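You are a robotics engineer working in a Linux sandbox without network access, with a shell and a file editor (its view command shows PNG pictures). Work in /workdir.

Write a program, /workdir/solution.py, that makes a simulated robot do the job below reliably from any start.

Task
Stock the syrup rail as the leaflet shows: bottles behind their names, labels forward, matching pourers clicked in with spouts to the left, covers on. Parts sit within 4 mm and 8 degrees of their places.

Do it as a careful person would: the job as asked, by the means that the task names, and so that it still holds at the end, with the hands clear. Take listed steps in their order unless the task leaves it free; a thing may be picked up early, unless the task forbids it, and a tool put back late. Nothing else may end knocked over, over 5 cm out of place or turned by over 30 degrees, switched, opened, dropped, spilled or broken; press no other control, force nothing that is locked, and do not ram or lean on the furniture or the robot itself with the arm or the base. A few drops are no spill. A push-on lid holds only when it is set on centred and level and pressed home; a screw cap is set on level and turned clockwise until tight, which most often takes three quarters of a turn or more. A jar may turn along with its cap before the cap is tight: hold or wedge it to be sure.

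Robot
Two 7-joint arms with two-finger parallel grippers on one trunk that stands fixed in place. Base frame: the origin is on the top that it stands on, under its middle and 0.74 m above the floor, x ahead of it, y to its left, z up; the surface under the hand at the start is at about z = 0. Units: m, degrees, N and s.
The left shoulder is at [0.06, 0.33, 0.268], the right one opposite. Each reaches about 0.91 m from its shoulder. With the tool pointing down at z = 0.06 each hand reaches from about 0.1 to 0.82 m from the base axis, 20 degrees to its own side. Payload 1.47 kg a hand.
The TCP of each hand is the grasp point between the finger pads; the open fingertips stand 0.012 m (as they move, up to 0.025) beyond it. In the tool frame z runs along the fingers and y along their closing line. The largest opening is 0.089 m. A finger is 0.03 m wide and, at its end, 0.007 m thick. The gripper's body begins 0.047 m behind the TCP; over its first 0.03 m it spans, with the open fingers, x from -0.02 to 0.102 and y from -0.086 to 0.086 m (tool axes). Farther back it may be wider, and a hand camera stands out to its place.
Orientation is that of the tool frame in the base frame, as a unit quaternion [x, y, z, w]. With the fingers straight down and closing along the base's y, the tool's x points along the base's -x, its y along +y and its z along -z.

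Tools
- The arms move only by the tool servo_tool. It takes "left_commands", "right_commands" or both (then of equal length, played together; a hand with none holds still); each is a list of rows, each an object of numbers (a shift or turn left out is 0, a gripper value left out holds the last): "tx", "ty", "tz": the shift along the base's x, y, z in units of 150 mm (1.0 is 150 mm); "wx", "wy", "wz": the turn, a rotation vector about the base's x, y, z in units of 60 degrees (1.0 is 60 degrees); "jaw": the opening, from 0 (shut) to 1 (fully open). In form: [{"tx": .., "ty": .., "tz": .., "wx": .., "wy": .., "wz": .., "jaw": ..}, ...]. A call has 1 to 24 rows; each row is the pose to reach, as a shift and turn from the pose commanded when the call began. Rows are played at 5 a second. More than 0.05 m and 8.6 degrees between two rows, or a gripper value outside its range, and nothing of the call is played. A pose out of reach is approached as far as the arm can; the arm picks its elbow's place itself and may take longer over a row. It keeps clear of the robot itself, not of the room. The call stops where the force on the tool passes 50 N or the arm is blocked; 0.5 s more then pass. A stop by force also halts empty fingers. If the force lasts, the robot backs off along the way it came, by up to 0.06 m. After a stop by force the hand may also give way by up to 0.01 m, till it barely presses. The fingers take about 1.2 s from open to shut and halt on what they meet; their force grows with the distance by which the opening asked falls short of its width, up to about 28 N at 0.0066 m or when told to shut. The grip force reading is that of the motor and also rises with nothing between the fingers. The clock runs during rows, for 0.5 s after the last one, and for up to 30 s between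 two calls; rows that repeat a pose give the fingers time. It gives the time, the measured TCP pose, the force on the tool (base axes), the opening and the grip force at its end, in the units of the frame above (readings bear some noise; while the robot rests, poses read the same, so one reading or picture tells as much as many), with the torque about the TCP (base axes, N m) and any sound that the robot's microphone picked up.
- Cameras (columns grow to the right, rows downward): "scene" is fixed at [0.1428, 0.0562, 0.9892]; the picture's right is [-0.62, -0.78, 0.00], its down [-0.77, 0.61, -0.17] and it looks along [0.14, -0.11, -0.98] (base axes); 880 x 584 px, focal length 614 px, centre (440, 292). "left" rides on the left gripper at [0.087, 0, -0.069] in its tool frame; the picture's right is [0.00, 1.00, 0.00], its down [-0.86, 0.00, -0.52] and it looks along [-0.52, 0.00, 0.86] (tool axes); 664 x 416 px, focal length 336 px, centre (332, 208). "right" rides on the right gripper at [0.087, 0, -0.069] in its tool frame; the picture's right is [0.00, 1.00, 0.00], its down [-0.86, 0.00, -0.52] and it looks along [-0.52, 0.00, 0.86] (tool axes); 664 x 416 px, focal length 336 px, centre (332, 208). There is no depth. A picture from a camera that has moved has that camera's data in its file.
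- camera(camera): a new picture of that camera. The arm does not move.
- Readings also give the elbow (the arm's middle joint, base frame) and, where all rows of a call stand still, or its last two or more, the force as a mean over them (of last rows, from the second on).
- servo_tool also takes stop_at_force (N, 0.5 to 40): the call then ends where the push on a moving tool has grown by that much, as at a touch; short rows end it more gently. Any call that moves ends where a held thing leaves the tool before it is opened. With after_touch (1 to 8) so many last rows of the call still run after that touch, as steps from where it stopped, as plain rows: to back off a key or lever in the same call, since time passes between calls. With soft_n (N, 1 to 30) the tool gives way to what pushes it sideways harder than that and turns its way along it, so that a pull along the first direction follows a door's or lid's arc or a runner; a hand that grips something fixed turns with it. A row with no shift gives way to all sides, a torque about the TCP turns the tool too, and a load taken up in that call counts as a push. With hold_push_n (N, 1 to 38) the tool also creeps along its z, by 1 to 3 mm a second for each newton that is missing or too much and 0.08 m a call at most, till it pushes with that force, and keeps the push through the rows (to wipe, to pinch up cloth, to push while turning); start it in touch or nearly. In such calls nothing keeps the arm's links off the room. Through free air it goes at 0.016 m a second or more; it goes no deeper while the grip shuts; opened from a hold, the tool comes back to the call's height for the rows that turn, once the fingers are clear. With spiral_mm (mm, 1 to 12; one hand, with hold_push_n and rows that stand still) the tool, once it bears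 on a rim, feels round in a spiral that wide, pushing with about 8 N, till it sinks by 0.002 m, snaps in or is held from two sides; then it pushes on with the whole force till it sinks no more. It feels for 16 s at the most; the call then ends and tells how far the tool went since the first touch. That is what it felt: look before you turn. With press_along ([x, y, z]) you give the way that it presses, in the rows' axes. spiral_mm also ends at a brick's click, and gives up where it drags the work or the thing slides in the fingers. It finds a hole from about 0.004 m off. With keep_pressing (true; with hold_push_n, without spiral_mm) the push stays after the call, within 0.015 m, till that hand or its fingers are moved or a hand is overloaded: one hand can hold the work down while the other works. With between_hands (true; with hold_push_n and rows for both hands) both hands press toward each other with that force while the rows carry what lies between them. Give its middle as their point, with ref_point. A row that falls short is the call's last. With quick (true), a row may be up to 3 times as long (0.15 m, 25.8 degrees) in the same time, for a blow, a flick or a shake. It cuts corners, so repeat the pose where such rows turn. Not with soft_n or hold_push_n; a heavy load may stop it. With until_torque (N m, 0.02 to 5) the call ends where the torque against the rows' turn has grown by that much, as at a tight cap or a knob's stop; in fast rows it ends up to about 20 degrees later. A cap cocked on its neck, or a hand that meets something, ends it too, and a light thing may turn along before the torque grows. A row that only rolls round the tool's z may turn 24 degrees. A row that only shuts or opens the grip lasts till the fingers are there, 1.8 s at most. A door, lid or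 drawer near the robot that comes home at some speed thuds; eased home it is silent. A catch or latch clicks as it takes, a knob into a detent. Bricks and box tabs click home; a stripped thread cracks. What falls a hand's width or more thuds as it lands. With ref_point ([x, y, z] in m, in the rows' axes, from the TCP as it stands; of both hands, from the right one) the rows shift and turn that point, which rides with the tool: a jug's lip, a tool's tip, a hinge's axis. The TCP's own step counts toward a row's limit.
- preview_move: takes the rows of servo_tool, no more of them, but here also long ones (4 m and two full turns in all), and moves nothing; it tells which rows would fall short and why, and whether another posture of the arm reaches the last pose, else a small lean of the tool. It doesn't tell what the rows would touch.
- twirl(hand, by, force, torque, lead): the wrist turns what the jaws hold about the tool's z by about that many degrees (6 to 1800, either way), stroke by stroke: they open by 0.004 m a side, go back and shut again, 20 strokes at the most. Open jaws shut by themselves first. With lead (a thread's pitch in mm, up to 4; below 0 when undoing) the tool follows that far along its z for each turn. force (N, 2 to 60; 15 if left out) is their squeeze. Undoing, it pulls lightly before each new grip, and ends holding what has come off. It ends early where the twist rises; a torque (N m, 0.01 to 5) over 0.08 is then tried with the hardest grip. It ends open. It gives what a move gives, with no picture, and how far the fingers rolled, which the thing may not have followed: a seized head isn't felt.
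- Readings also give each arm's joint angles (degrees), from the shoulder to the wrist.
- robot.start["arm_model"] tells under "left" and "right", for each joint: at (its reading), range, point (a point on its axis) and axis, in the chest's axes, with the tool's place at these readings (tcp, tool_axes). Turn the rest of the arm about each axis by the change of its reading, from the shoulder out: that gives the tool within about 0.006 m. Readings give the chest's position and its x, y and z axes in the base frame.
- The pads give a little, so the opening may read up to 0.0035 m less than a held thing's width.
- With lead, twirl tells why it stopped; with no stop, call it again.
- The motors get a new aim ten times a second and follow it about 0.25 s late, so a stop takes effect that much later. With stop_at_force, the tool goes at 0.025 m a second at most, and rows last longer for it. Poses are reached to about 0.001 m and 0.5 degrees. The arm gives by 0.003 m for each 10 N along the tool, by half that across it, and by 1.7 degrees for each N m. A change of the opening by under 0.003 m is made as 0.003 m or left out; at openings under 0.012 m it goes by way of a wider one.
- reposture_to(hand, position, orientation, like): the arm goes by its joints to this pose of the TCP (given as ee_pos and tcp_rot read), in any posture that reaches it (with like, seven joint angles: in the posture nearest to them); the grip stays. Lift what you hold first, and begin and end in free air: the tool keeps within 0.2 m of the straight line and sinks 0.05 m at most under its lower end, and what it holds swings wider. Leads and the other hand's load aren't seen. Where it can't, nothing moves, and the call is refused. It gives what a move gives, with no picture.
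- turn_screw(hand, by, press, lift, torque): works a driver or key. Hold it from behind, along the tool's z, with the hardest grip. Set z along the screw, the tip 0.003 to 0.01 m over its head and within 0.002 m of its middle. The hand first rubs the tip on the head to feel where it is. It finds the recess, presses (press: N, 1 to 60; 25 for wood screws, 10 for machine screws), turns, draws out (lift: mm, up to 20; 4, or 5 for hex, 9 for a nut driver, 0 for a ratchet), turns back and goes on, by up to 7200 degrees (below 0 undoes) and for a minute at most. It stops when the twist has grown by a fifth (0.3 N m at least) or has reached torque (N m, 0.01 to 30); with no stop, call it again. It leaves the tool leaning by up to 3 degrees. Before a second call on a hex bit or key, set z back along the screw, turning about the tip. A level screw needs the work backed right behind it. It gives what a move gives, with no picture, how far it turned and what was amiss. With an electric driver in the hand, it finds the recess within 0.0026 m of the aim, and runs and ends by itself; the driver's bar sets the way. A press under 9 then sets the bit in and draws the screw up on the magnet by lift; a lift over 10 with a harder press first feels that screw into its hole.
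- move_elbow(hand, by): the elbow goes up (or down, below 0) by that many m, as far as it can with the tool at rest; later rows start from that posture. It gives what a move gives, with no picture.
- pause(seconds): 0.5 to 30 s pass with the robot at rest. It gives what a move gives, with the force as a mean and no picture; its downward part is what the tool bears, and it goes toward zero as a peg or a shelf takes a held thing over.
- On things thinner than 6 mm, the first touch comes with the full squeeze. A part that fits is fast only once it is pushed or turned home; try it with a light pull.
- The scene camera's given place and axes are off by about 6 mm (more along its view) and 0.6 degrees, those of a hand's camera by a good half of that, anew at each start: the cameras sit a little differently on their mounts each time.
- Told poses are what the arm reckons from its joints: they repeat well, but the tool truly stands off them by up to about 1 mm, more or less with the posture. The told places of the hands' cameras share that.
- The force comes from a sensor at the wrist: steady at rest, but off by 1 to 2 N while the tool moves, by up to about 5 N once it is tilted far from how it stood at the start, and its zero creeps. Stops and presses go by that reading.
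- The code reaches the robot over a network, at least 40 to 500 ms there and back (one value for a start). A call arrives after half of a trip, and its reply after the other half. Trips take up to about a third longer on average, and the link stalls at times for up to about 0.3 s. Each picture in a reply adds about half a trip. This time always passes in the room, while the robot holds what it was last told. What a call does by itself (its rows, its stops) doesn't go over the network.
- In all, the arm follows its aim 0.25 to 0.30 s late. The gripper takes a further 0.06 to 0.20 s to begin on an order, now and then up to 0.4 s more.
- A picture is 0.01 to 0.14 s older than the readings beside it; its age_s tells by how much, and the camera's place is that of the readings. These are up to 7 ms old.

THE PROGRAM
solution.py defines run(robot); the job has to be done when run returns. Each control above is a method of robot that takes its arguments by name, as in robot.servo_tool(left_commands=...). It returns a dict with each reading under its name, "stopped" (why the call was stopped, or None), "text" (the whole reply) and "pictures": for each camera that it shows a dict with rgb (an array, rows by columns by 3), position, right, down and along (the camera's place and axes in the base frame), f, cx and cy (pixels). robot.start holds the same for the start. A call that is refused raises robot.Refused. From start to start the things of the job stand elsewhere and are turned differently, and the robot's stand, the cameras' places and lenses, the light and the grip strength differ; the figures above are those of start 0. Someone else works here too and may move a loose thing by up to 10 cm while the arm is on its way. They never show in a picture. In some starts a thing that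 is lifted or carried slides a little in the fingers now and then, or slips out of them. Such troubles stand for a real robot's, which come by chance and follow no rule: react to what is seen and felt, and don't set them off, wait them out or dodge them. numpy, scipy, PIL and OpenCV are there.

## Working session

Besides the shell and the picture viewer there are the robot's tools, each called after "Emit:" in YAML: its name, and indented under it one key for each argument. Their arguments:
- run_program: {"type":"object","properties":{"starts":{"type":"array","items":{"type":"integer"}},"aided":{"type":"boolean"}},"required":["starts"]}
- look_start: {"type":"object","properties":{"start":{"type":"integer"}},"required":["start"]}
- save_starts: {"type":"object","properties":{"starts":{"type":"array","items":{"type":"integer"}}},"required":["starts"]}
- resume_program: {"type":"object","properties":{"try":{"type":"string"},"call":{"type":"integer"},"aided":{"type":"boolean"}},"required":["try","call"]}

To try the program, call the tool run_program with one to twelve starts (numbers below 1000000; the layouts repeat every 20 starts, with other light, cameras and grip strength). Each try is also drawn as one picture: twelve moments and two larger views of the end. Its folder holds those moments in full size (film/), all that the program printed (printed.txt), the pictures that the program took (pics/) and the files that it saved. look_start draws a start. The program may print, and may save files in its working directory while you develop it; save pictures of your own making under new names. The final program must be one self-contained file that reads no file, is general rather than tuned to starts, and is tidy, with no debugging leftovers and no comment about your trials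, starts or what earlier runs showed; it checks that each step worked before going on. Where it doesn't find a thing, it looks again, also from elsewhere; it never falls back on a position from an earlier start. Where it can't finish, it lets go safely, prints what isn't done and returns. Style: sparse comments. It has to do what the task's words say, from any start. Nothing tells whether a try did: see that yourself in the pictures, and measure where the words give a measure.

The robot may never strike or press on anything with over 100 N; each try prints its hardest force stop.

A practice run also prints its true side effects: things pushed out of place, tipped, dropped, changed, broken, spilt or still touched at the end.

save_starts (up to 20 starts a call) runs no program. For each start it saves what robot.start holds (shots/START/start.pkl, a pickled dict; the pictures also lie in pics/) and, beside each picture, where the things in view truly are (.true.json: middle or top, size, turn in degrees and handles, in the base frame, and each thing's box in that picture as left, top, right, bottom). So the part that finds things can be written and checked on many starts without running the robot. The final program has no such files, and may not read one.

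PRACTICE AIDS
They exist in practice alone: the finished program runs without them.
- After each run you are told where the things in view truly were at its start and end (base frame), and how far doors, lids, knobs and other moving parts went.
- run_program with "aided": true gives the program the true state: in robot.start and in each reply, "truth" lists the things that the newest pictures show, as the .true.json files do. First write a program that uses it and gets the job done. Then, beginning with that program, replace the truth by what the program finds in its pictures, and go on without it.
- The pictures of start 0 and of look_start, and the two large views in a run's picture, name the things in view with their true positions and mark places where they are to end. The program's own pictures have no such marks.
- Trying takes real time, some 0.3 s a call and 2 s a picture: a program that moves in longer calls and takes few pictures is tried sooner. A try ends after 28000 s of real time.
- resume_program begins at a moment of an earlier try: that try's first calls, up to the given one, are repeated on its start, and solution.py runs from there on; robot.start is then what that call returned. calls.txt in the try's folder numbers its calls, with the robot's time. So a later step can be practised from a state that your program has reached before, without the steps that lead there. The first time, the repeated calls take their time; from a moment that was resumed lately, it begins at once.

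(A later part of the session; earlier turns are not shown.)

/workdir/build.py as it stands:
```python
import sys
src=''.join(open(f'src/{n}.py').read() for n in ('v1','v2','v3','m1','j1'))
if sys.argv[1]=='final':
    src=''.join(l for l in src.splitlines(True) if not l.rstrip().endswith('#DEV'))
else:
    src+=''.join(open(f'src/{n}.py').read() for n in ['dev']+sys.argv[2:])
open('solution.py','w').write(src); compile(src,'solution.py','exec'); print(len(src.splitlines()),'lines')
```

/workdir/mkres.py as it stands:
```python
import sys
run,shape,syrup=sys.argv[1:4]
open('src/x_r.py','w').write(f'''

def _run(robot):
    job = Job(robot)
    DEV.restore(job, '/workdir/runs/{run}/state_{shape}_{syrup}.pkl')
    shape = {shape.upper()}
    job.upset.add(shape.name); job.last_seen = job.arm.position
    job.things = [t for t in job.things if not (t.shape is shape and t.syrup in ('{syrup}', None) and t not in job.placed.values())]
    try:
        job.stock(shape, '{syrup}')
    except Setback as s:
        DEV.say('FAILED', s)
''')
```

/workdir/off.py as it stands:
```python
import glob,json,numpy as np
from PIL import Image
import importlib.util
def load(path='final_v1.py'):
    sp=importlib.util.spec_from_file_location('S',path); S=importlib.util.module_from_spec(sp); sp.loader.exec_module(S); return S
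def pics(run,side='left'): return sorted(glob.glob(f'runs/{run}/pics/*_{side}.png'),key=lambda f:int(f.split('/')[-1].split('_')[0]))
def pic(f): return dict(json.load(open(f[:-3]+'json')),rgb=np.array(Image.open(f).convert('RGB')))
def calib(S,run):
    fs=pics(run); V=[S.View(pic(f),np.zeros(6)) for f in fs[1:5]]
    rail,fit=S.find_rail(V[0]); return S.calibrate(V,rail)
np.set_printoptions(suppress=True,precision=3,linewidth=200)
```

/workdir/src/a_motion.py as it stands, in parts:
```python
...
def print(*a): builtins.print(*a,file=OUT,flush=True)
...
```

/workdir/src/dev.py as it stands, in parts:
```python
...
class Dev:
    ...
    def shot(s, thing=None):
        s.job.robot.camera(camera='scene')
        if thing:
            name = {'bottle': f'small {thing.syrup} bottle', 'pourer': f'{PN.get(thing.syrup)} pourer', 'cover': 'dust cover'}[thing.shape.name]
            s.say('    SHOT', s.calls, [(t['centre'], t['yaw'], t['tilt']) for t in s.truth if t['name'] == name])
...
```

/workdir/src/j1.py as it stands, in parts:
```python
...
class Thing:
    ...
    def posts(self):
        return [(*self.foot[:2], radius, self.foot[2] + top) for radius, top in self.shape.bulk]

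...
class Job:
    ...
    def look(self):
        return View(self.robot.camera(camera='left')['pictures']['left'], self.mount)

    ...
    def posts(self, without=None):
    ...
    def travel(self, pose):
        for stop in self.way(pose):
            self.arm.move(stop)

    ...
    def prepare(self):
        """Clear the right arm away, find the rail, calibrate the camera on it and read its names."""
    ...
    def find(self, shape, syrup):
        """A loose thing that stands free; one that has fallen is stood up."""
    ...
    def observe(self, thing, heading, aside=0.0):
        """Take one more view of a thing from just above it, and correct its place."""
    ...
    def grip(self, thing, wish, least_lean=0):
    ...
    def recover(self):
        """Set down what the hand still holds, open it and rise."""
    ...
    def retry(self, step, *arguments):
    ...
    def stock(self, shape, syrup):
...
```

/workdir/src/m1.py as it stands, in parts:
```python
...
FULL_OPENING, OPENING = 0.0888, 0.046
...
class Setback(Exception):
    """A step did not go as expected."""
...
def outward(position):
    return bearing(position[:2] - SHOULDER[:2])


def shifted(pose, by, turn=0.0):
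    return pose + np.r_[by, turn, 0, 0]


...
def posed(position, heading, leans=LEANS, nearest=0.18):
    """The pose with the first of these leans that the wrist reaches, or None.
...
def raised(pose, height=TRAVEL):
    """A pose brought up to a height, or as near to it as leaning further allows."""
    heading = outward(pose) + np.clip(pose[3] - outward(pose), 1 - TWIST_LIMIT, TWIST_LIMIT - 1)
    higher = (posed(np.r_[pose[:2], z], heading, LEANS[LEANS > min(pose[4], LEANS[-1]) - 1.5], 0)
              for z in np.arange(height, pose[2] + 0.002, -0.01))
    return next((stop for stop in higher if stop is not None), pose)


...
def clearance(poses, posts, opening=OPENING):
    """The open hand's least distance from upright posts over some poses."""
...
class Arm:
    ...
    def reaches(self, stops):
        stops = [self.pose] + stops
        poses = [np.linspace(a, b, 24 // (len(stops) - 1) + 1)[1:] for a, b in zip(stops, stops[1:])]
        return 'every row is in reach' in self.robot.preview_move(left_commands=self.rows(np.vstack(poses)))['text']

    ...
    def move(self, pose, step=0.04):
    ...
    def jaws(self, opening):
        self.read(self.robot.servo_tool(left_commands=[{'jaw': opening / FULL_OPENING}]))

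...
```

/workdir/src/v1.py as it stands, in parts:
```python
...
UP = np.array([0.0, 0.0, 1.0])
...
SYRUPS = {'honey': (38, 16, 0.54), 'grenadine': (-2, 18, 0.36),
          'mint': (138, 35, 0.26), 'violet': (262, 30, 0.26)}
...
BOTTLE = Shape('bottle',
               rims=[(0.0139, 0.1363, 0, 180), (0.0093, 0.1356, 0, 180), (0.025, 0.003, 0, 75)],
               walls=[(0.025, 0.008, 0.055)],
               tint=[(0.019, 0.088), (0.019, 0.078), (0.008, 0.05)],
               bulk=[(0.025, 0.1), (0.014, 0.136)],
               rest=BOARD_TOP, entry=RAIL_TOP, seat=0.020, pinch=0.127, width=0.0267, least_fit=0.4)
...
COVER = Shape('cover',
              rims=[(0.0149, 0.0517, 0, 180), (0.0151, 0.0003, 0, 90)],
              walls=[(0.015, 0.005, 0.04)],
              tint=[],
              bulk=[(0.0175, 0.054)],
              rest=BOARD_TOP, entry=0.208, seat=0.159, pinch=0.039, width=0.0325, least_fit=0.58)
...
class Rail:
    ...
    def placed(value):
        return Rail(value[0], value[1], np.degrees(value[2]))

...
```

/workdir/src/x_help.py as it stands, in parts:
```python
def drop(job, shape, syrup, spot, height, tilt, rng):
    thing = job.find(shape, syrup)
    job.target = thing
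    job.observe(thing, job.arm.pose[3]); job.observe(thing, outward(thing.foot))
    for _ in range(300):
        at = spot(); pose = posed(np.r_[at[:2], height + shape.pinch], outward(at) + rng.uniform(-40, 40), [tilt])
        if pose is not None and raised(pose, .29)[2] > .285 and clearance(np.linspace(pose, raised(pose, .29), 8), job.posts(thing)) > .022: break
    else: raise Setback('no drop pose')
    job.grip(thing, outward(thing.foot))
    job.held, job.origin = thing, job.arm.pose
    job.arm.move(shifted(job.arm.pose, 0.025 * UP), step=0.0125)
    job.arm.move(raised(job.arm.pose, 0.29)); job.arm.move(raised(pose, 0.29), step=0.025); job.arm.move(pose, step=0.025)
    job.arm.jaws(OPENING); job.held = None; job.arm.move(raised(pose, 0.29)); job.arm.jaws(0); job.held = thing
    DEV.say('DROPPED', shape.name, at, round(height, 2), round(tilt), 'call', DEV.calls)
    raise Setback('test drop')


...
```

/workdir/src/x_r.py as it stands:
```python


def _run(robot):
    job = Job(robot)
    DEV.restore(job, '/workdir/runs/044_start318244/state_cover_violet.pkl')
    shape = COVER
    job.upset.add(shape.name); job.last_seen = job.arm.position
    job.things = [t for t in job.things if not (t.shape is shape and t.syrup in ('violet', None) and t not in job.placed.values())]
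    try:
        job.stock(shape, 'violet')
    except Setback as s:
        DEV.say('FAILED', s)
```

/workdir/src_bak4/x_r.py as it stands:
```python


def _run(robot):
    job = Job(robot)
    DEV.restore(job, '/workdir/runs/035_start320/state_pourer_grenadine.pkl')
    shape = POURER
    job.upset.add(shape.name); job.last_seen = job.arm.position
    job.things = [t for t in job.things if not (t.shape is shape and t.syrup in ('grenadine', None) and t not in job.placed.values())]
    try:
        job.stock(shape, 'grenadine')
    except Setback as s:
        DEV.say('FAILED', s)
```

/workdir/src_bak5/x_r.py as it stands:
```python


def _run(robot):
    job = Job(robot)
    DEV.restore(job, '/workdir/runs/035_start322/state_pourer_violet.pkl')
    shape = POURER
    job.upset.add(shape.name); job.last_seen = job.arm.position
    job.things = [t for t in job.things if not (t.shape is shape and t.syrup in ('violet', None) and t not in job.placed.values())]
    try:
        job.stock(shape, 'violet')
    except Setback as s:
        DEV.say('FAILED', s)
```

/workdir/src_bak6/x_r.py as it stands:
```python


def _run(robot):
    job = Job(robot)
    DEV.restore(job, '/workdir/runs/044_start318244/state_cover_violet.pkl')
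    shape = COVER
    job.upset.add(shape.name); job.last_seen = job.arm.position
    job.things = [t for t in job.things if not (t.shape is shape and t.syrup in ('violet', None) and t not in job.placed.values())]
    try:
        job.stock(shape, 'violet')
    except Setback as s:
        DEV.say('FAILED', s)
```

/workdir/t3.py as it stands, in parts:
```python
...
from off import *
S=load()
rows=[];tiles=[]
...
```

```bash
cd /workdir && grep -n -B4 "fell short" runs/054_start2102/log.txt | grep -v j7 | cut -c1-170 | head -40; grep -n -B4 "fell short" runs/054_start2100/log.txt | grep -v j7 | cut -c1-170;  grep -n -B6 "width 0.0464 .  0.209" runs/054_start2109/log.txt | grep -v j7 | cut -c1-170; grep -n -B6 "left the tool.*0.209" runs/054_start2115/log.txt | grep -v j7 | cut -c1-170
```

```text
313-    lie #129 c661 fit 0.48 [ 0.29  -0.024  0.029] az -64 tilt 91 true 91 err [-0.42  -1.127  1.484]
314-  right [   0.282   -0.025    0.035 -168.598  -15.       0.   ] [   0.209   -0.065    0.034 -184.67   -15.       0.   ] 0.073 1 3
315-    gripped 0.0532 [ 0.282 -0.026  0.036]
316-    rested 0.0524 [ 0.208 -0.067  0.058]
317:SETBACK the arm fell short width 0.0464 [   0.208   -0.067    0.15  -184.399  -15.53    -0.021]
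--
322-    lie #134 c694 fit 0.51 [ 0.297 -0.043  0.026] az -79 tilt 91 true 91 err [ 1.1    2.153 -2.372]
323-  right [   0.29    -0.042    0.031 -183.674  -15.       0.   ] [   0.209   -0.065    0.034 -184.67   -15.       0.   ] 0.073 1 3
324-    gripped 0.0529 [ 0.289 -0.043  0.032]
325-    rested 0.0524 [ 0.208 -0.067  0.062]
326:SETBACK the arm fell short width 0.0464 [   0.208   -0.067    0.15  -184.752  -15.414   -0.065]
--
331-    lie #139 c730 fit 0.51 [ 0.295 -0.044  0.029] az -80 tilt 91 true 91 err [-0.159  0.337  1.266]
332-  right [   0.288   -0.044    0.035 -184.991  -15.       0.   ] [   0.209   -0.065    0.034 -184.67   -15.       0.   ] 0.073 1 3
333-    gripped 0.0532 [ 0.287 -0.044  0.035]
334-    rested 0.052 [ 0.208 -0.067  0.058]
335:SETBACK the arm fell short width 0.0461 [   0.208   -0.067    0.15  -184.836  -15.082    0.17 ]
--
340-    lie #144 c766 fit 0.55 [ 0.288 -0.055  0.03 ] az -80 tilt 91 true 91 err [-0.501  0.073  1.28 ]
341-  right [   0.286   -0.055    0.036 -184.915  -15.       0.   ] [   0.209   -0.065    0.034 -184.67   -15.       0.   ] 0.073 1 3
342-    gripped 0.058 [ 0.285 -0.054  0.036]
343-    rested 0.052 [ 0.208 -0.067  0.057]
344:SETBACK the arm fell short width 0.0464 [   0.208   -0.067    0.15  -184.884  -15.182   -0.188]
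--
349-    lie #149 c802 fit 0.52 [ 0.294 -0.045  0.029] az -78 tilt 91 true 91 err [-0.746  0.205  0.865]
350-  right [   0.286   -0.044    0.035 -182.532  -15.       0.   ] [   0.209   -0.065    0.034 -184.67   -15.       0.   ] 0.073 1 3
351-    gripped 0.0536 [ 0.285 -0.044  0.036]
352-    rested 0.0524 [ 0.207 -0.066  0.053]
353:SETBACK the arm fell short width 0.0464 [   0.207   -0.066    0.15  -184.729  -15.063    0.068]
--
358-    lie #154 c838 fit 0.57 [ 0.289 -0.028  0.03 ] az -63 tilt 91 true 91 err [-0.397 -0.549  1.671]
359-  right [   0.282   -0.03     0.035 -167.79   -15.       0.   ] [   0.209   -0.065    0.034 -184.67   -15.       0.   ] 0.073 1 3
360-    gripped 0.0532 [ 0.281 -0.03   0.035]
361-    rested 0.0529 [ 0.203 -0.07   0.06 ]
362:SETBACK the arm fell short width 0.0456 [   0.203   -0.07     0.15  -184.771  -15.863   -0.202]
306-    rested 0.0312 [ 0.263 -0.09   0.053]
308:SETBACK the arm fell short width 0.0464 [  0.263  -0.09    0.15  -79.625  60.221   0.551]
358-    lie #150 c788 fit 0.54 [ 0.209 -0.066  0.031] az -79 tilt 91 true 91 err [ 0.07  -0.128  2.546]
359-  right [  0.209  -0.069   0.036 -79.448 -30.      0.   ] [  0.209  -0.061   0.042 -79.604  61.      0.   ] 0.052 1 3
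360-    gripped 0.0316 [ 0.209 -0.069  0.036]
361-      ! 799 servo_tool ['stopped in row 5 (left hand): the held thing left the tool; the commanded pose is now the measured one']
362-    rested 0.0 [ 0.209 -0.063  0.078]
363:SETBACK stopped in row 5 (left hand): the held thing left the tool; the commanded pose is now the measured one width 0.0464 [  0.209  -0.063   0.15  -80.068  61.703  
```

```bash
cd /workdir && python3 mkres.py 054_start2118 cover violet && python3 build.py dev x_r
```

```text
1548 lines
```

Emit:
resume_program:
  try: "054_start2118"
  call: 820
  aided: true

```text
start 2118: the program ran to its end; ended at 2664 s after 837 calls; force stops 0; side effects: none; picture: runs/055_start2118/film.png
truly, at the start (base frame, m): small honey bottle middle [0.203, -0.147, 0.08], turned -50.0 degrees; dust cover middle [0.26, -0.365, 0.039], turned -90.0 degrees; small grenadine bottle middle [0.211, -0.23, 0.08], turned -115.0 degrees; dust cover middle [0.272, -0.301, 0.039], turned -90.0 degrees; small mint bottle middle [0.211, 0.02, 0.08], turned -75.0 degrees; dust cover middle [0.33, -0.365, 0.039], turned -90.0 degrees; small violet bottle middle [0.201, -0.063, 0.08], turned -140.0 degrees; dust cover middle [0.342, -0.301, 0.039], turned -90.0 degrees; yellow pourer middle [0.324, 0.13, 0.051], turned -20.0 degrees; red pourer middle [0.266, 0.13, 0.051], turned 110.0 degrees; green pourer middle [0.382, 0.13, 0.051], turned -150.0 degrees; purple pourer middle [0.208, 0.13, 0.051], turned 40.0 degrees; syrup leaflet middle [0.575, -0.105, 0.133], turned -90.0 degrees; syrup rail middle [0.35, -0.105, 0.037], turned -90.0 degrees; pourer block middle [0.295, 0.13, 0.023], turned -90.0 degrees; black prep board middle [0.305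, -0.105, 0.006], turned -90.0 degrees
truly, at the end (base frame, m): small honey bottle middle [0.349, -0.001, 0.088], turned -90.0 degrees; dust cover middle [0.35, -0.071, 0.186], turned -69.0 degrees; small grenadine bottle middle [0.35, -0.071, 0.088], turned -91.0 degrees; dust cover middle [0.349, 0.0, 0.186], turned -54.0 degrees; small mint bottle middle [0.35, -0.141, 0.088], turned -93.0 degrees; dust cover middle [0.516, -0.342, 0.017], turned 82.0 degrees; small violet bottle middle [0.351, -0.211, 0.088], turned -91.0 degrees; dust cover middle [0.357, -0.23, 0.171], turned -93.0 degrees; yellow pourer middle [0.349, -0.001, 0.173], turned -88.0 degrees; red pourer middle [0.35, -0.071, 0.173], turned -90.0 degrees; green pourer middle [0.35, -0.141, 0.173], turned -93.0 degrees; purple pourer middle [0.098, -0.17, 0.01], turned -41.0 degrees; pourer block middle [0.295, 0.13, 0.023], turned -90.0 degrees; syrup rail middle [0.35, -0.105, 0.037], turned -90.0 degrees; black prep board middle [0.305, -0.105, 0.006], turned -90.0 degrees; syrup leaflet middle [0.575, -0.105, 0.133], turned -90.0 degrees
```

```bash
cd /workdir && cat > src/x_tab.py <<'E'


def drop(job, shape, syrup, spot, height, tilt, rng):
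    thing = job.find(shape, syrup)
    job.target = thing
    job.observe(thing, job.arm.pose[3]); job.observe(thing, outward(thing.foot))
    for _ in range(300):
        at = spot(); pose = posed(np.r_[at[:2], height + shape.pinch], outward(at) + rng.uniform(-140, 140), [tilt])
        if pose is not None and raised(pose, .29)[2] > .285 and clearance(np.linspace(pose, raised(pose, .29), 8), np.vstack([job.posts(thing), *job.block])) > .022 and job.arm.reaches([raised(job.arm.pose, .29), raised(pose, .29), pose]): break
    else: raise Setback('no drop pose')
    job.grip(thing, outward(thing.foot))
    job.held, job.origin = thing, job.arm.pose
    job.arm.move(shifted(job.arm.pose, 0.025 * UP), step=0.0125)
    job.arm.move(raised(job.arm.pose, 0.29)); job.arm.move(raised(pose, 0.29), step=0.025); job.arm.move(pose, step=0.025)
    job.arm.jaws(OPENING); job.held = None; job.arm.move(raised(pose, 0.29)); job.arm.jaws(0); job.held = thing
    DEV.say('DROPPED', shape.name, at, round(height, 2), round(tilt), 'call', DEV.calls)
    raise Setback('test drop')


def _run(robot):
    job = Job(robot)
    rng = np.random.default_rng(int(robot.start['pictures']['left']['rgb'].sum()))
    job.prepare()
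    for syrup in SYRUPS:
        job.stock(BOTTLE, syrup)
    first = job.find(COVER, 'honey')
    for k, t in enumerate([t for t in job.things if t.shape is COVER and t is not first]):
        job.placed['cover', k] = t
    spots = [lambda: np.array([rng.uniform(.09, .13), rng.uniform(-.2, .12)]),
             lambda: job.rail.at(rng.uniform(-.1, .1), rng.uniform(.32, .38)),
             lambda: job.rail.at(rng.uniform(.06, .1), rng.uniform(-.1, .2)),
             lambda: np.array([rng.uniform(.09, .12), rng.uniform(-.06, .06)])]
    for k in range(6):
        job.doubted, job.glimpsed, job.origin = [], [], None
        try:
            drop(job, COVER, 'honey', spots[rng.integers(4)], rng.uniform(0.02, 0.035), rng.choice([0, 30, 40]), rng)
        except (Setback, robot.Refused) as s:
            DEV.say('  ', s); job.recover(); DEV.shot(Thing(COVER, 'honey', 0))
        try:
            job.doubted, job.glimpsed = [], []
            DEV.say('FOUND', job.retry(job.find, COVER, 'honey').foot)
        except Setback as s:
            DEV.say('FAILED', s)
            break
    job.travel(posed(np.array([0.36, 0.3, 0.33]), -60))
E
python3 build.py dev x_tab
```

```text
1581 lines
```

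Emit:
run_program:
  starts: [2120,2123,2124,2126,2131,2136]
  aided: true

```text
start 2120: the program ran to its end; ended at 481 s after 359 calls; force stops 0; side effects: none; picture: runs/056_start2120/film.png
truly, at the start (base frame, m): small honey bottle middle [0.253, -0.097, 0.08], turned -50.0 degrees; dust cover middle [0.31, -0.315, 0.039], turned -90.0 degrees; small grenadine bottle middle [0.261, -0.18, 0.08], turned -115.0 degrees; dust cover middle [0.322, -0.251, 0.039], turned -90.0 degrees; small mint bottle middle [0.261, 0.07, 0.08], turned -75.0 degrees; dust cover middle [0.369, -0.332, 0.039], turned -142.0 degrees; small violet bottle middle [0.251, -0.013, 0.08], turned -140.0 degrees; dust cover middle [0.392, -0.251, 0.039], turned -90.0 degrees; yellow pourer middle [0.374, 0.18, 0.051], turned -20.0 degrees; red pourer middle [0.316, 0.18, 0.051], turned 110.0 degrees; green pourer middle [0.432, 0.18, 0.051], turned -150.0 degrees; purple pourer middle [0.258, 0.18, 0.051], turned 40.0 degrees; pourer block middle [0.345, 0.18, 0.023], turned -90.0 degrees; syrup rail middle [0.4, -0.055, 0.037], turned -90.0 degrees; black prep board middle [0.355, -0.055, 0.006], turned -90.0 degrees; syrup leaflet middle [0.625, -0.055, 0.133], turned -90.0 degrees
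truly, at the end (base frame, m): small honey bottle middle [0.4, 0.05, 0.088], turned -90.0 degrees; dust cover middle [0.31, -0.315, 0.039], turned -90.0 degrees; small grenadine bottle middle [0.4, -0.02, 0.088], turned -92.0 degrees; dust cover middle [0.322, -0.251, 0.039], turned -90.0 degrees; small mint bottle middle [0.399, -0.09, 0.088], turned -92.0 degrees; dust cover middle [0.369, -0.332, 0.039], turned -142.0 degrees; small violet bottle middle [0.4, -0.16, 0.088], turned -89.0 degrees; dust cover middle [0.412, 0.301, 0.027], turned -55.0 degrees; yellow pourer middle [0.374, 0.18, 0.051], turned -20.0 degrees; red pourer middle [0.316, 0.18, 0.051], turned 110.0 degrees; green pourer middle [0.432, 0.18, 0.051], turned -150.0 degrees; purple pourer middle [0.258, 0.18, 0.051], turned 40.0 degrees; pourer block middle [0.345, 0.18, 0.023], turned -90.0 degrees

start 2123: the program ran to its end; ended at 1222 s after 840 calls; force stops 0; side effects: none; picture: runs/056_start2123/film.png
truly, at the start (base frame, m): small honey bottle middle [0.203, -0.147, 0.08], turned -50.0 degrees; dust cover middle [0.26, -0.365, 0.039], turned -90.0 degrees; small grenadine bottle middle [0.194, -0.232, 0.08], turned -139.0 degrees; dust cover middle [0.272, -0.301, 0.039], turned -90.0 degrees; small mint bottle middle [0.2, 0.04, 0.08], turned 14.0 degrees; dust cover middle [0.33, -0.365, 0.039], turned -90.0 degrees; small violet bottle middle [0.201, -0.063, 0.08], turned -140.0 degrees; dust cover middle [0.327, -0.293, 0.039], turned 36.0 degrees; yellow pourer middle [0.324, 0.13, 0.051], turned -20.0 degrees; red pourer middle [0.266, 0.13, 0.051], turned 110.0 degrees; green pourer middle [0.382, 0.13, 0.051], turned -150.0 degrees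; purple pourer middle [0.208, 0.13, 0.051], turned 40.0 degrees; syrup leaflet middle [0.575, -0.105, 0.133], turned -90.0 degrees; pourer block middle [0.295, 0.13, 0.023], turned -90.0 degrees; syrup rail middle [0.35, -0.105, 0.037], turned -90.0 degrees; black prep board middle [0.305, -0.105, 0.006], turned -90.0 degrees
truly, at the end (base frame, m): small honey bottle middle [0.35, 0.0, 0.088], turned -90.0 degrees; dust cover middle [0.26, -0.365, 0.039], turned -90.0 degrees; small grenadine bottle middle [0.349, -0.07, 0.088], turned -91.0 degrees; dust cover middle [0.272, -0.301, 0.039], turned -90.0 degrees; small mint bottle middle [0.35, -0.14, 0.088], turned -91.0 degrees; dust cover middle [0.33, -0.365, 0.039], turned -90.0 degrees; small violet bottle middle [0.35, -0.211, 0.088], turned -89.0 degrees; dust cover middle [0.209, -0.062, 0.039], turned -155.0 degrees; yellow pourer middle [0.324, 0.13, 0.051], turned -20.0 degrees; red pourer middle [0.266, 0.13, 0.051], turned 110.0 degrees; green pourer middle [0.382, 0.13, 0.051], turned -150.0 degrees; purple pourer middle [0.208, 0.13, 0.051], turned 40.0 degrees; pourer block middle [0.295, 0.13, 0.023], turned -90.0 degrees

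start 2124: the program ran to its end; ended at 862 s after 579 calls; force stops 0; side effects: none; picture: runs/056_start2124/film.png
truly, at the start (base frame, m): small honey bottle middle [0.253, -0.147, 0.08], turned -50.0 degrees; dust cover middle [0.31, -0.365, 0.039], turned -90.0 degrees; small grenadine bottle middle [0.261, -0.23, 0.08], turned -115.0 degrees; dust cover middle [0.322, -0.301, 0.039], turned -90.0 degrees; small mint bottle middle [0.261, 0.02, 0.08], turned -75.0 degrees; dust cover middle [0.38, -0.365, 0.039], turned -90.0 degrees; small violet bottle middle [0.251, -0.063, 0.08], turned -140.0 degrees; dust cover middle [0.392, -0.301, 0.039], turned -90.0 degrees; yellow pourer middle [0.374, 0.13, 0.051], turned -20.0 degrees; red pourer middle [0.316, 0.13, 0.051], turned 110.0 degrees; green pourer middle [0.432, 0.13, 0.051], turned -150.0 degrees; purple pourer middle [0.258, 0.13, 0.051], turned 40.0 degrees; pourer block middle [0.345, 0.13, 0.023], turned -90.0 degrees; syrup rail middle [0.4, -0.105, 0.037], turned -90.0 degrees; black prep board middle [0.355, -0.105, 0.006], turned -90.0 degrees; syrup leaflet middle [0.625, -0.105, 0.133], turned -90.0 degrees
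truly, at the end (base frame, m): small honey bottle middle [0.4, 0.0, 0.088], turned -90.0 degrees; dust cover middle [0.31, -0.365, 0.039], turned -90.0 degrees; small grenadine bottle middle [0.4, -0.071, 0.088], turned -90.0 degrees; dust cover middle [0.322, -0.301, 0.039], turned -90.0 degrees; small mint bottle middle [0.4, -0.14, 0.088], turned -91.0 degrees; dust cover middle [0.38, -0.365, 0.039], turned -90.0 degrees; small violet bottle middle [0.401, -0.211, 0.088], turned -89.0 degrees; dust cover middle [0.23, -0.176, 0.039], turned -49.0 degrees; yellow pourer middle [0.374, 0.13, 0.051], turned -20.0 degrees; red pourer middle [0.316, 0.13, 0.051], turned 110.0 degrees; green pourer middle [0.432, 0.13, 0.051], turned -150.0 degrees; purple pourer middle [0.258, 0.13, 0.051], turned 40.0 degrees; pourer block middle [0.345, 0.13, 0.023], turned -90.0 degrees

start 2126: the program ran to its end; ended at 1014 s after 593 calls; force stops 0; side effects: none; picture: runs/056_start2126/film.png
truly, at the start (base frame, m): small honey bottle middle [0.203, -0.147, 0.08], turned -50.0 degrees; dust cover middle [0.26, -0.365, 0.039], turned -90.0 degrees; small grenadine bottle middle [0.194, -0.232, 0.08], turned -124.0 degrees; dust cover middle [0.272, -0.301, 0.039], turned -90.0 degrees; small mint bottle middle [0.211, 0.02, 0.08], turned -75.0 degrees; dust cover middle [0.33, -0.365, 0.039], turned -90.0 degrees; small violet bottle middle [0.201, -0.063, 0.08], turned -140.0 degrees; dust cover middle [0.342, -0.301, 0.039], turned -90.0 degrees; yellow pourer middle [0.324, 0.13, 0.051], turned -20.0 degrees; red pourer middle [0.266, 0.13, 0.051], turned 110.0 degrees; green pourer middle [0.382, 0.13, 0.051], turned -150.0 degrees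; purple pourer middle [0.208, 0.13, 0.051], turned 40.0 degrees; syrup leaflet middle [0.575, -0.105, 0.133], turned -90.0 degrees; syrup rail middle [0.35, -0.105, 0.037], turned -90.0 degrees; pourer block middle [0.295, 0.13, 0.023], turned -90.0 degrees; black prep board middle [0.305, -0.105, 0.006], turned -90.0 degrees
truly, at the end (base frame, m): small honey bottle middle [0.35, 0.0, 0.088], turned -90.0 degrees; dust cover middle [0.26, -0.365, 0.039], turned -90.0 degrees; small grenadine bottle middle [0.35, -0.07, 0.088], turned -93.0 degrees; dust cover middle [0.272, -0.301, 0.039], turned -90.0 degrees; small mint bottle middle [0.35, -0.141, 0.088], turned -91.0 degrees; dust cover middle [0.33, -0.365, 0.039], turned -90.0 degrees; small violet bottle middle [0.351, -0.211, 0.088], turned -88.0 degrees; dust cover middle [0.325, 0.214, 0.027], turned 116.0 degrees; yellow pourer middle [0.324, 0.13, 0.051], turned -20.0 degrees; red pourer middle [0.266, 0.13, 0.051], turned 110.0 degrees; green pourer middle [0.382, 0.13, 0.051], turned -150.0 degrees; purple pourer middle [0.208, 0.13, 0.051], turned 40.0 degrees; pourer block middle [0.295, 0.13, 0.023], turned -90.0 degrees

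start 2131: the program ran to its end; ended at 1465 s after 828 calls; force stops 0; side effects: none; picture: runs/056_start2131/film.png
truly, at the start (base frame, m): small honey bottle middle [0.203, -0.147, 0.08], turned -50.0 degrees; dust cover middle [0.271, -0.375, 0.039], turned -179.0 degrees; small grenadine bottle middle [0.211, -0.23, 0.08], turned -115.0 degrees; dust cover middle [0.255, -0.315, 0.039], turned -25.0 degrees; small mint bottle middle [0.211, 0.02, 0.08], turned -75.0 degrees; dust cover middle [0.33, -0.365, 0.039], turned -90.0 degrees; small violet bottle middle [0.201, -0.063, 0.08], turned -140.0 degrees; dust cover middle [0.342, -0.301, 0.039], turned -90.0 degrees; yellow pourer middle [0.324, 0.13, 0.051], turned -20.0 degrees; red pourer middle [0.266, 0.13, 0.051], turned 110.0 degrees; green pourer middle [0.382, 0.13, 0.051], turned -150.0 degrees; purple pourer middle [0.208, 0.13, 0.051], turned 40.0 degrees; syrup leaflet middle [0.575, -0.105, 0.133], turned -90.0 degrees; syrup rail middle [0.35, -0.105, 0.037], turned -90.0 degrees; black prep board middle [0.305, -0.105, 0.006], turned -90.0 degrees; pourer block middle [0.295, 0.13, 0.023], turned -90.0 degrees
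truly, at the end (base frame, m): small honey bottle middle [0.35, -0.001, 0.088], turned -89.0 degrees; dust cover middle [0.271, -0.375, 0.039], turned -179.0 degrees; small grenadine bottle middle [0.349, -0.069, 0.088], turned -90.0 degrees; dust cover middle [0.211, -0.069, 0.039], turned 89.0 degrees; small mint bottle middle [0.349, -0.14, 0.088], turned -92.0 degrees; dust cover middle [0.33, -0.365, 0.039], turned -90.0 degrees; small violet bottle middle [0.35, -0.21, 0.088], turned -91.0 degrees; dust cover middle [0.342, -0.301, 0.039], turned -90.0 degrees; yellow pourer middle [0.324, 0.13, 0.051], turned -20.0 degrees; red pourer middle [0.266, 0.13, 0.051], turned 110.0 degrees; green pourer middle [0.382, 0.13, 0.051], turned -150.0 degrees; purple pourer middle [0.208, 0.13, 0.051], turned 40.0 degrees; pourer block middle [0.295, 0.13, 0.023], turned -90.0 degrees

start 2136: the program ran to its end; ended at 1412 s after 801 calls; force stops 0; side effects: none; picture: runs/056_start2136/film.png
truly, at the start (base frame, m): small honey bottle middle [0.203, -0.147, 0.08], turned -50.0 degrees; dust cover middle [0.26, -0.365, 0.039], turned -90.0 degrees; small grenadine bottle middle [0.211, -0.23, 0.08], turned -115.0 degrees; dust cover middle [0.272, -0.301, 0.039], turned -90.0 degrees; small mint bottle middle [0.211, 0.02, 0.08], turned -75.0 degrees; dust cover middle [0.33, -0.365, 0.039], turned -90.0 degrees; small violet bottle middle [0.201, -0.063, 0.08], turned -140.0 degrees; dust cover middle [0.342, -0.301, 0.039], turned -90.0 degrees; yellow pourer middle [0.324, 0.13, 0.051], turned -20.0 degrees; red pourer middle [0.266, 0.13, 0.051], turned 110.0 degrees; green pourer middle [0.382, 0.13, 0.051], turned -150.0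 degrees; purple pourer middle [0.208, 0.13, 0.051], turned 40.0 degrees; syrup leaflet middle [0.575, -0.105, 0.133], turned -90.0 degrees; syrup rail middle [0.35, -0.105, 0.037], turned -90.0 degrees; pourer block middle [0.295, 0.13, 0.023], turned -90.0 degrees; black prep board middle [0.305, -0.105, 0.006], turned -90.0 degrees
truly, at the end (base frame, m): small honey bottle middle [0.35, -0.001, 0.088], turned -89.0 degrees; dust cover middle [0.26, -0.365, 0.039], turned -90.0 degrees; small grenadine bottle middle [0.351, -0.071, 0.088], turned -91.0 degrees; dust cover middle [0.272, -0.301, 0.039], turned -90.0 degrees; small mint bottle middle [0.351, -0.14, 0.088], turned -93.0 degrees; dust cover middle [0.33, -0.365, 0.039], turned -90.0 degrees; small violet bottle middle [0.35, -0.211, 0.088], turned -89.0 degrees; dust cover middle [0.341, 0.393, 0.017], turned -95.0 degrees; yellow pourer middle [0.324, 0.13, 0.051], turned -20.0 degrees; red pourer middle [0.266, 0.13, 0.051], turned 110.0 degrees; green pourer middle [0.382, 0.13, 0.051], turned -150.0 degrees; purple pourer middle [0.208, 0.13, 0.051], turned 40.0 degrees; pourer block middle [0.295, 0.13, 0.023], turned -90.0 degrees
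```

```bash
cd /workdir && for d in runs/056_*; do echo "== $d $(grep ELBOW $d/log.txt)"; python3 - $d <<'E'
import sys,re,ast
on=False;n=0
for l in open(sys.argv[1]+'/log.txt'):
    if l.startswith('DROPPED'): on=True; n=0; seen=False; print('drop',end=' '); continue
    if not on: 
        if 'FAILED' in l or 'Traceback' in l: print(l[:120].strip())
        continue
    if 'SHOT' in l and not seen:
        seen=True; L=ast.literal_eval(l[l.index('['):]); print([(c[:2],t) for c,y,t in L if c[1]>-.28 and not(c[1]<-.24 and t==0)],end=' ')
    elif 'lie #' in l: print('L',end='')
    elif l.startswith('  right'): print('R',end='')
    elif 'views' in l: print('v',end='')
    elif l.startswith('SETBACK'): print(' <'+l[8:38]+'> ',end='')
    elif '      !' in l and 'thud' not in l or 'elbow' in l: print(' {'+l.strip()[:110]+'} ',end='')
    elif l.startswith(('FOUND','FAILED')): print(' ',l[:60].strip()); on=False
E
done
```

```text
== runs/056_start2120 ELBOW [-0.121  0.063  0.391] [0.198 0.471 0.566]
drop [([0.413, 0.294], 0)] LL  FOUND [0.413 0.294 0.   ]
drop [([0.412, 0.301], 0)] L  FOUND [0.412 0.301 0.   ]
== runs/056_start2123 ELBOW [-0.075  0.058  0.336] [0.349 0.52  0.566]
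drop [([0.431, 0.235], 91)] LLRLLLRLLL  FOUND [ 0.208 -0.062  0.013]
drop [([0.382, 0.235], 0)] L  FOUND [0.381 0.235 0.001]
drop [([0.122, 0.092], 76)] LLRLLvLR <stopped in row 12 (left hand):> LLLLRLLRLLL  FOUND [ 0.209 -0.062  0.013]
== runs/056_start2124 ELBOW [-0.098  0.119  0.369] [0.326 0.497 0.565]
drop [([0.096, -0.162], 91)] LRL  FOUND [ 0.261 -0.105  0.012]
drop [([0.274, 0.265], 91)] LLRLRLRL  FOUND [ 0.261 -0.107  0.013]
drop [([0.134, -0.21], 91)] LRLL  FOUND [ 0.231 -0.175  0.011]
== runs/056_start2126 ELBOW [-0.089  0.056  0.376] [0.326 0.451 0.566]
drop [([0.099, -0.119], 91)] LRLRL  FOUND [ 0.208 -0.062  0.013]
drop [([0.095, -0.117], 91)] LRL  FOUND [ 0.208 -0.062  0.013]
drop [([0.079, -0.154], 91)] LRL  FOUND [ 0.21  -0.063  0.013]
drop [([0.121, -0.131], 0)] L  FOUND [ 0.121 -0.131  0.   ]
drop [([0.325, 0.214], 0)] LL  FOUND [0.324 0.214 0.001]
== runs/056_start2131 ELBOW [-0.091  0.064  0.303] [0.356 0.472 0.566]
drop [([0.406, 0.273], 91)] LLRLLRLLLL  FOUND [ 0.209 -0.06   0.012]
drop [([0.388, 0.058], 91)] LLLLR <stopped in row 15 (left hand):> LLLLRLLL  FOUND [ 0.209 -0.066  0.013]
drop [([0.136, -0.173], 68)] LLLvLLRLLL  FOUND [ 0.211 -0.07   0.012]
== runs/056_start2136 ELBOW [-0.083  0.088  0.385] [0.277 0.528 0.566]
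drop [([0.341, 0.393], 91)] LLL <the cover was not found width > LvLvLLL <the cover was not found width > vLLvLLLL <the cover was not found width > LvLLvLLLL <the cover was not found width > LvLL <the hand has no room or reach > LLL <the hand has no room or reach > LLvvLLLL <the cover was not found width > LvLLL <the hand has no room or reach >   FAILED the hand has no room or reach for what has fallen
```

```bash
cd /workdir && grep -n "lie #\|SETBACK\|views\|fallen?" runs/056_start2136/log.txt | sed -e 's/array//g' | cut -c1-165 | grep "0\.39\|0\.38\|SETB" | head -24; python3 - <<'E'
import pickle
from off import *
D=pickle.load(open('runs/056_start2136/log.pkl','rb')); L=D['log']
fs=sorted(glob.glob('runs/056_start2136/pics/*.png'),key=lambda f:int(f.split('/')[-1].split('_')[0]))
P={}
for f in fs: P[tuple(np.round(json.load(open(f[:-3]+'json'))['position'],4))]=f
T=[P[tuple(np.round(e['pic']['position'],4))] for e in L if e['tag']=='lie' and abs(e['foot'][1]-.39)<.02][:2]
T+=[pics('056_start2136','scene')[-1]]
im=Image.new('RGB',(664*2,416*2))
for k,f in enumerate(T): im.paste(Image.open(f).convert('RGB').resize((664,416)),(664*(k%2),416*(k//2)))
im.save('v/s.png')
E
```

```text
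118:  fallen? [(0.52, ([ 0.467, -0.129])), (0.51, ([ 0.47 , -0.133])), (0.41, ([ 0.392, -0.019])), (0.42, ([ 0.395, -0.248])), (0.37, ([ 0.401, -0.256])), (0.41, ([ 
127:    lie #59 c265 fit 0.40 [0.384 0.136 0.028] az 1 tilt 91 true 91 err [  42.847 -256.701   11.483]
130:  fallen? [(0.51, ([0.088, 0.052])), (0.44, ([ 0.136, -0.304])), (0.48, ([ 0.119, -0.033])), (0.41, ([ 0.12 , -0.079])), (0.4, ([ 0.28 , -0.138])), (0.39, ([0.17
132:  fallen? [(0.55, ([0.434, 0.142])), (0.53, ([0.161, 0.142])), (0.47, ([ 0.287, -0.339])), (0.4, ([0.419, 0.195])), (0.38, ([ 0.438, -0.349])), (0.39, ([0.474, 0
133:SETBACK the cover was not found width 0.046 [   0.26   -0.06    0.39 -170.      0.      0.  ]
146:  fallen? [(0.49, ([ 0.46 , -0.115])), (0.48, ([ 0.47 , -0.133])), (0.42, ([ 0.39 , -0.019])), (0.39, ([ 0.404, -0.253])), (0.33, ([ 0.117, -0.094])), (0.33, ([ 
152:  fallen? [(0.59, ([0.146, 0.332])), (0.46, ([0.163, 0.287])), (0.38, ([0.439, 0.333])), (0.38, ([0.439, 0.333])), (0.39, ([0.106, 0.125])), (0.38, ([0.258, 0.32
156:    lie #78 c336 fit 0.40 [0.382 0.127 0.042] az 0 tilt 91 true 91 err [  41.518 -266.11    25.084]
164:SETBACK the cover was not found width 0.046 [  0.3     0.05    0.39  -50.054   0.097  -0.208]
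175:  fallen? [(0.51, ([ 0.47 , -0.131])), (0.5, ([ 0.471, -0.133])), (0.45, ([ 0.439, -0.056])), (0.47, ([ 0.303, -0.295])), (0.42, ([ 0.397, -0.25 ])), (0.4, ([ 0.
187:    lie #99 c414 fit 0.39 [0.393 0.125 0.038] az -89 tilt 91 true 91 err [  52.712 -267.723   21.149]
192:  fallen? [(0.53, ([0.434, 0.143])), (0.53, ([0.161, 0.143])), (0.44, ([ 0.286, -0.337])), (0.43, ([0.476, 0.134])), (0.4, ([ 0.437, -0.347])), (0.39, ([0.425, 0
197:SETBACK the cover was not found width 0.046 [  0.3     0.05    0.391 -50.054  -0.152   0.055]
218:  fallen? [(0.58, ([0.145, 0.335])), (0.57, ([0.142, 0.34 ])), (0.39, ([0.252, 0.218])), (0.37, ([0.438, 0.333])), (0.45, ([0.168, 0.275])), (0.38, ([0.146, 0.21
222:    lie #124 c515 fit 0.42 [0.393 0.126 0.038] az -89 tilt 91 true 91 err [  52.441 -267.206   20.797]
227:  fallen? [(0.54, ([0.434, 0.143])), (0.52, ([0.161, 0.143])), (0.45, ([ 0.287, -0.34 ])), (0.43, ([0.475, 0.134])), (0.39, ([ 0.426, -0.365])), (0.39, ([0.425, 
232:SETBACK the cover was not found width 0.046 [  0.3     0.05    0.39  -50.055  -0.111  -0.305]
245:  fallen? [(0.5, ([ 0.463, -0.121])), (0.48, ([ 0.471, -0.136])), (0.44, ([ 0.436, -0.049])), (0.4, ([ 0.396, -0.25 ])), (0.4, ([ 0.402, -0.255])), (0.32, ([ 0.1
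248:SETBACK the hand has no room or reach for what has fallen width 0.046 [  0.3     0.05    0.39  -50.054   0.152  -0.055]
259:  fallen? [(0.51, ([ 0.468, -0.13 ])), (0.49, ([ 0.471, -0.136])), (0.46, ([ 0.44 , -0.058])), (0.41, ([ 0.396, -0.25 ])), (0.39, ([ 0.402, -0.257])), (0.4, ([ 0
262:SETBACK the hand has no room or reach for what has fallen width 0.046 [  0.3     0.05    0.391 -50.159   0.311   0.146]
275:  fallen? [(0.5, ([ 0.464, -0.133])), (0.49, ([ 0.466, -0.136])), (0.43, ([ 0.437, -0.065])), (0.41, ([ 0.396, -0.26 ])), (0.44, ([ 0.44 , -0.073])), (0.43, ([ 0
281:  fallen? [(0.59, ([0.147, 0.332])), (0.38, ([0.441, 0.335])), (0.38, ([0.441, 0.335])), (0.45, ([0.165, 0.284])), (0.36, ([0.103, 0.125])), (0.34, ([0.26 , 0.31
285:    lie #170 c703 fit 0.40 [0.393 0.126 0.037] az -89 tilt 91 true 91 err [  52.438 -267.389   20.174]
```

View /workdir/v/s.png

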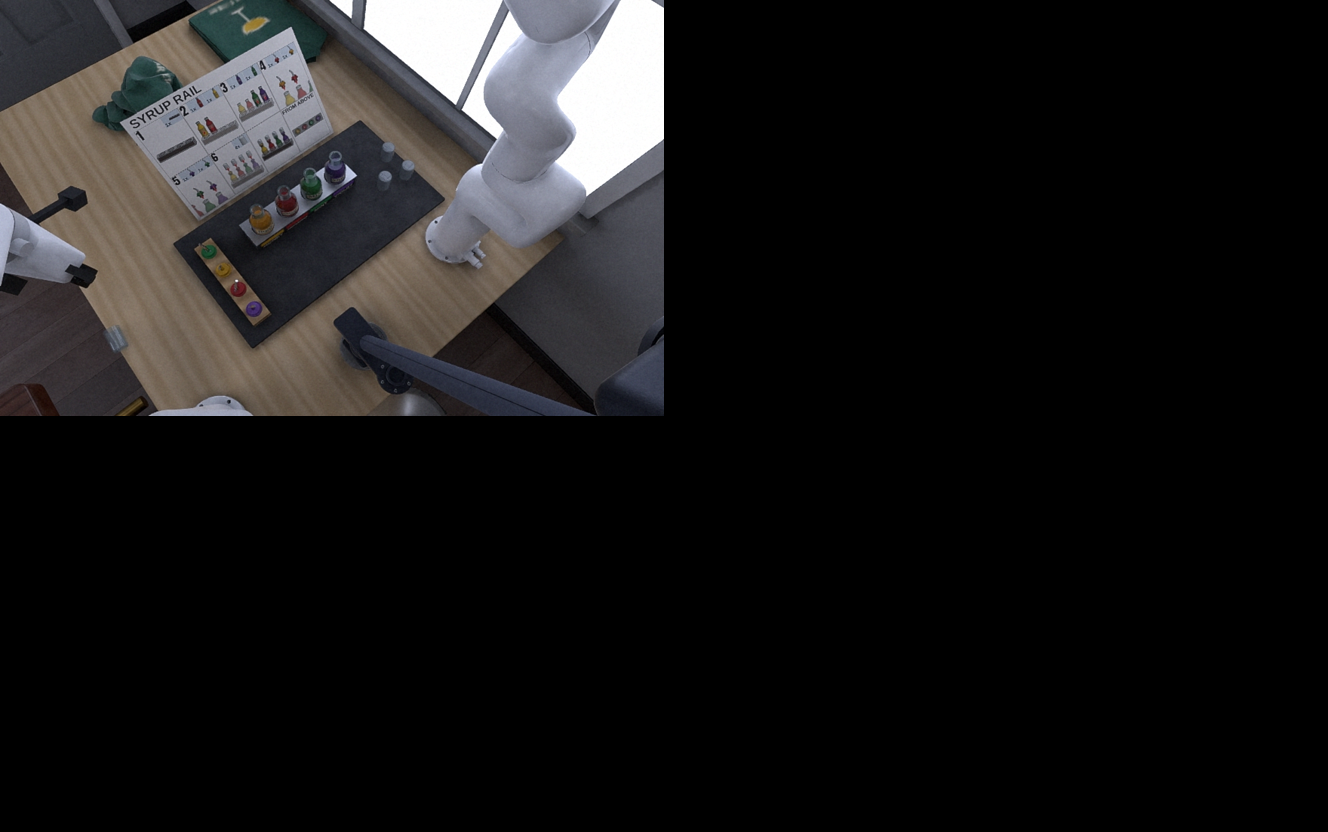

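```bash
cd /workdir && python3 build.py final >/dev/null && cp solution.py cand_v2.py && cp final_v1.py solution.py && sed -i "s/S=load()/S=load('cand_v2.py')/" t3.py && python3 t3.py >/dev/null; python3 - <<'E'
import pickle,numpy as np
rows=pickle.load(open('/workdir/v/cov_rows.pkl','rb'))
pairs=[(a,b) for a,b in zip(rows,rows[1:]) if a[0]==b[0] and a[1]+1==b[1] and a[3]==b[3] and 5<a[4]<175 and int(a[0][:3])>=33]
T=np.sort([a[3] for a,b in pairs if a[2]]); F=[(round(a[3],2),a[0],a[5].round(3).tolist(),round(a[4])) for a,b in pairs if not a[2] and a[9] and b[9] and a[3]>.38]
print(len(T),T[:24].round(2)); print(len([1 for a,b in pairs if not a[2]])); 
for f in sorted(F)[::-1]: print(f)
E
```

```text
123 [0.42 0.43 0.44 0.44 0.44 0.45 0.45 0.45 0.45 0.46 0.46 0.46 0.46 0.46
 0.47 0.47 0.48 0.48 0.48 0.48 0.48 0.48 0.49 0.49]
400
(np.float64(0.51), '056_start2136', [0.483, -0.135, 0.034], 91)
(np.float64(0.5), '056_start2136', [0.483, -0.134, 0.034], 91)
(np.float64(0.46), '056_start2136', [0.482, -0.146, 0.035], 91)
(np.float64(0.42), '053_start2000', [0.162, -0.202, 0.015], 91)
(np.float64(0.41), '053_start2000', [0.157, -0.206, 0.011], 80)
(np.float64(0.4), '053_start2000', [0.162, 0.183, 0.021], 91)
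(np.float64(0.4), '053_start2000', [0.16, 0.01, 0.012], 91)
(np.float64(0.39), '053_start2000', [0.168, 0.181, 0.022], 91)
(np.float64(0.39), '053_start2000', [0.159, 0.01, 0.013], 91)
(np.float64(0.39), '053_start2000', [0.158, -0.206, 0.011], 91)
(np.float64(0.38), '046_start318244', [0.267, 0.196, 0.027], 91)
(np.float64(0.38), '035_start323', [0.349, 0.202, 0.008], 91)
```

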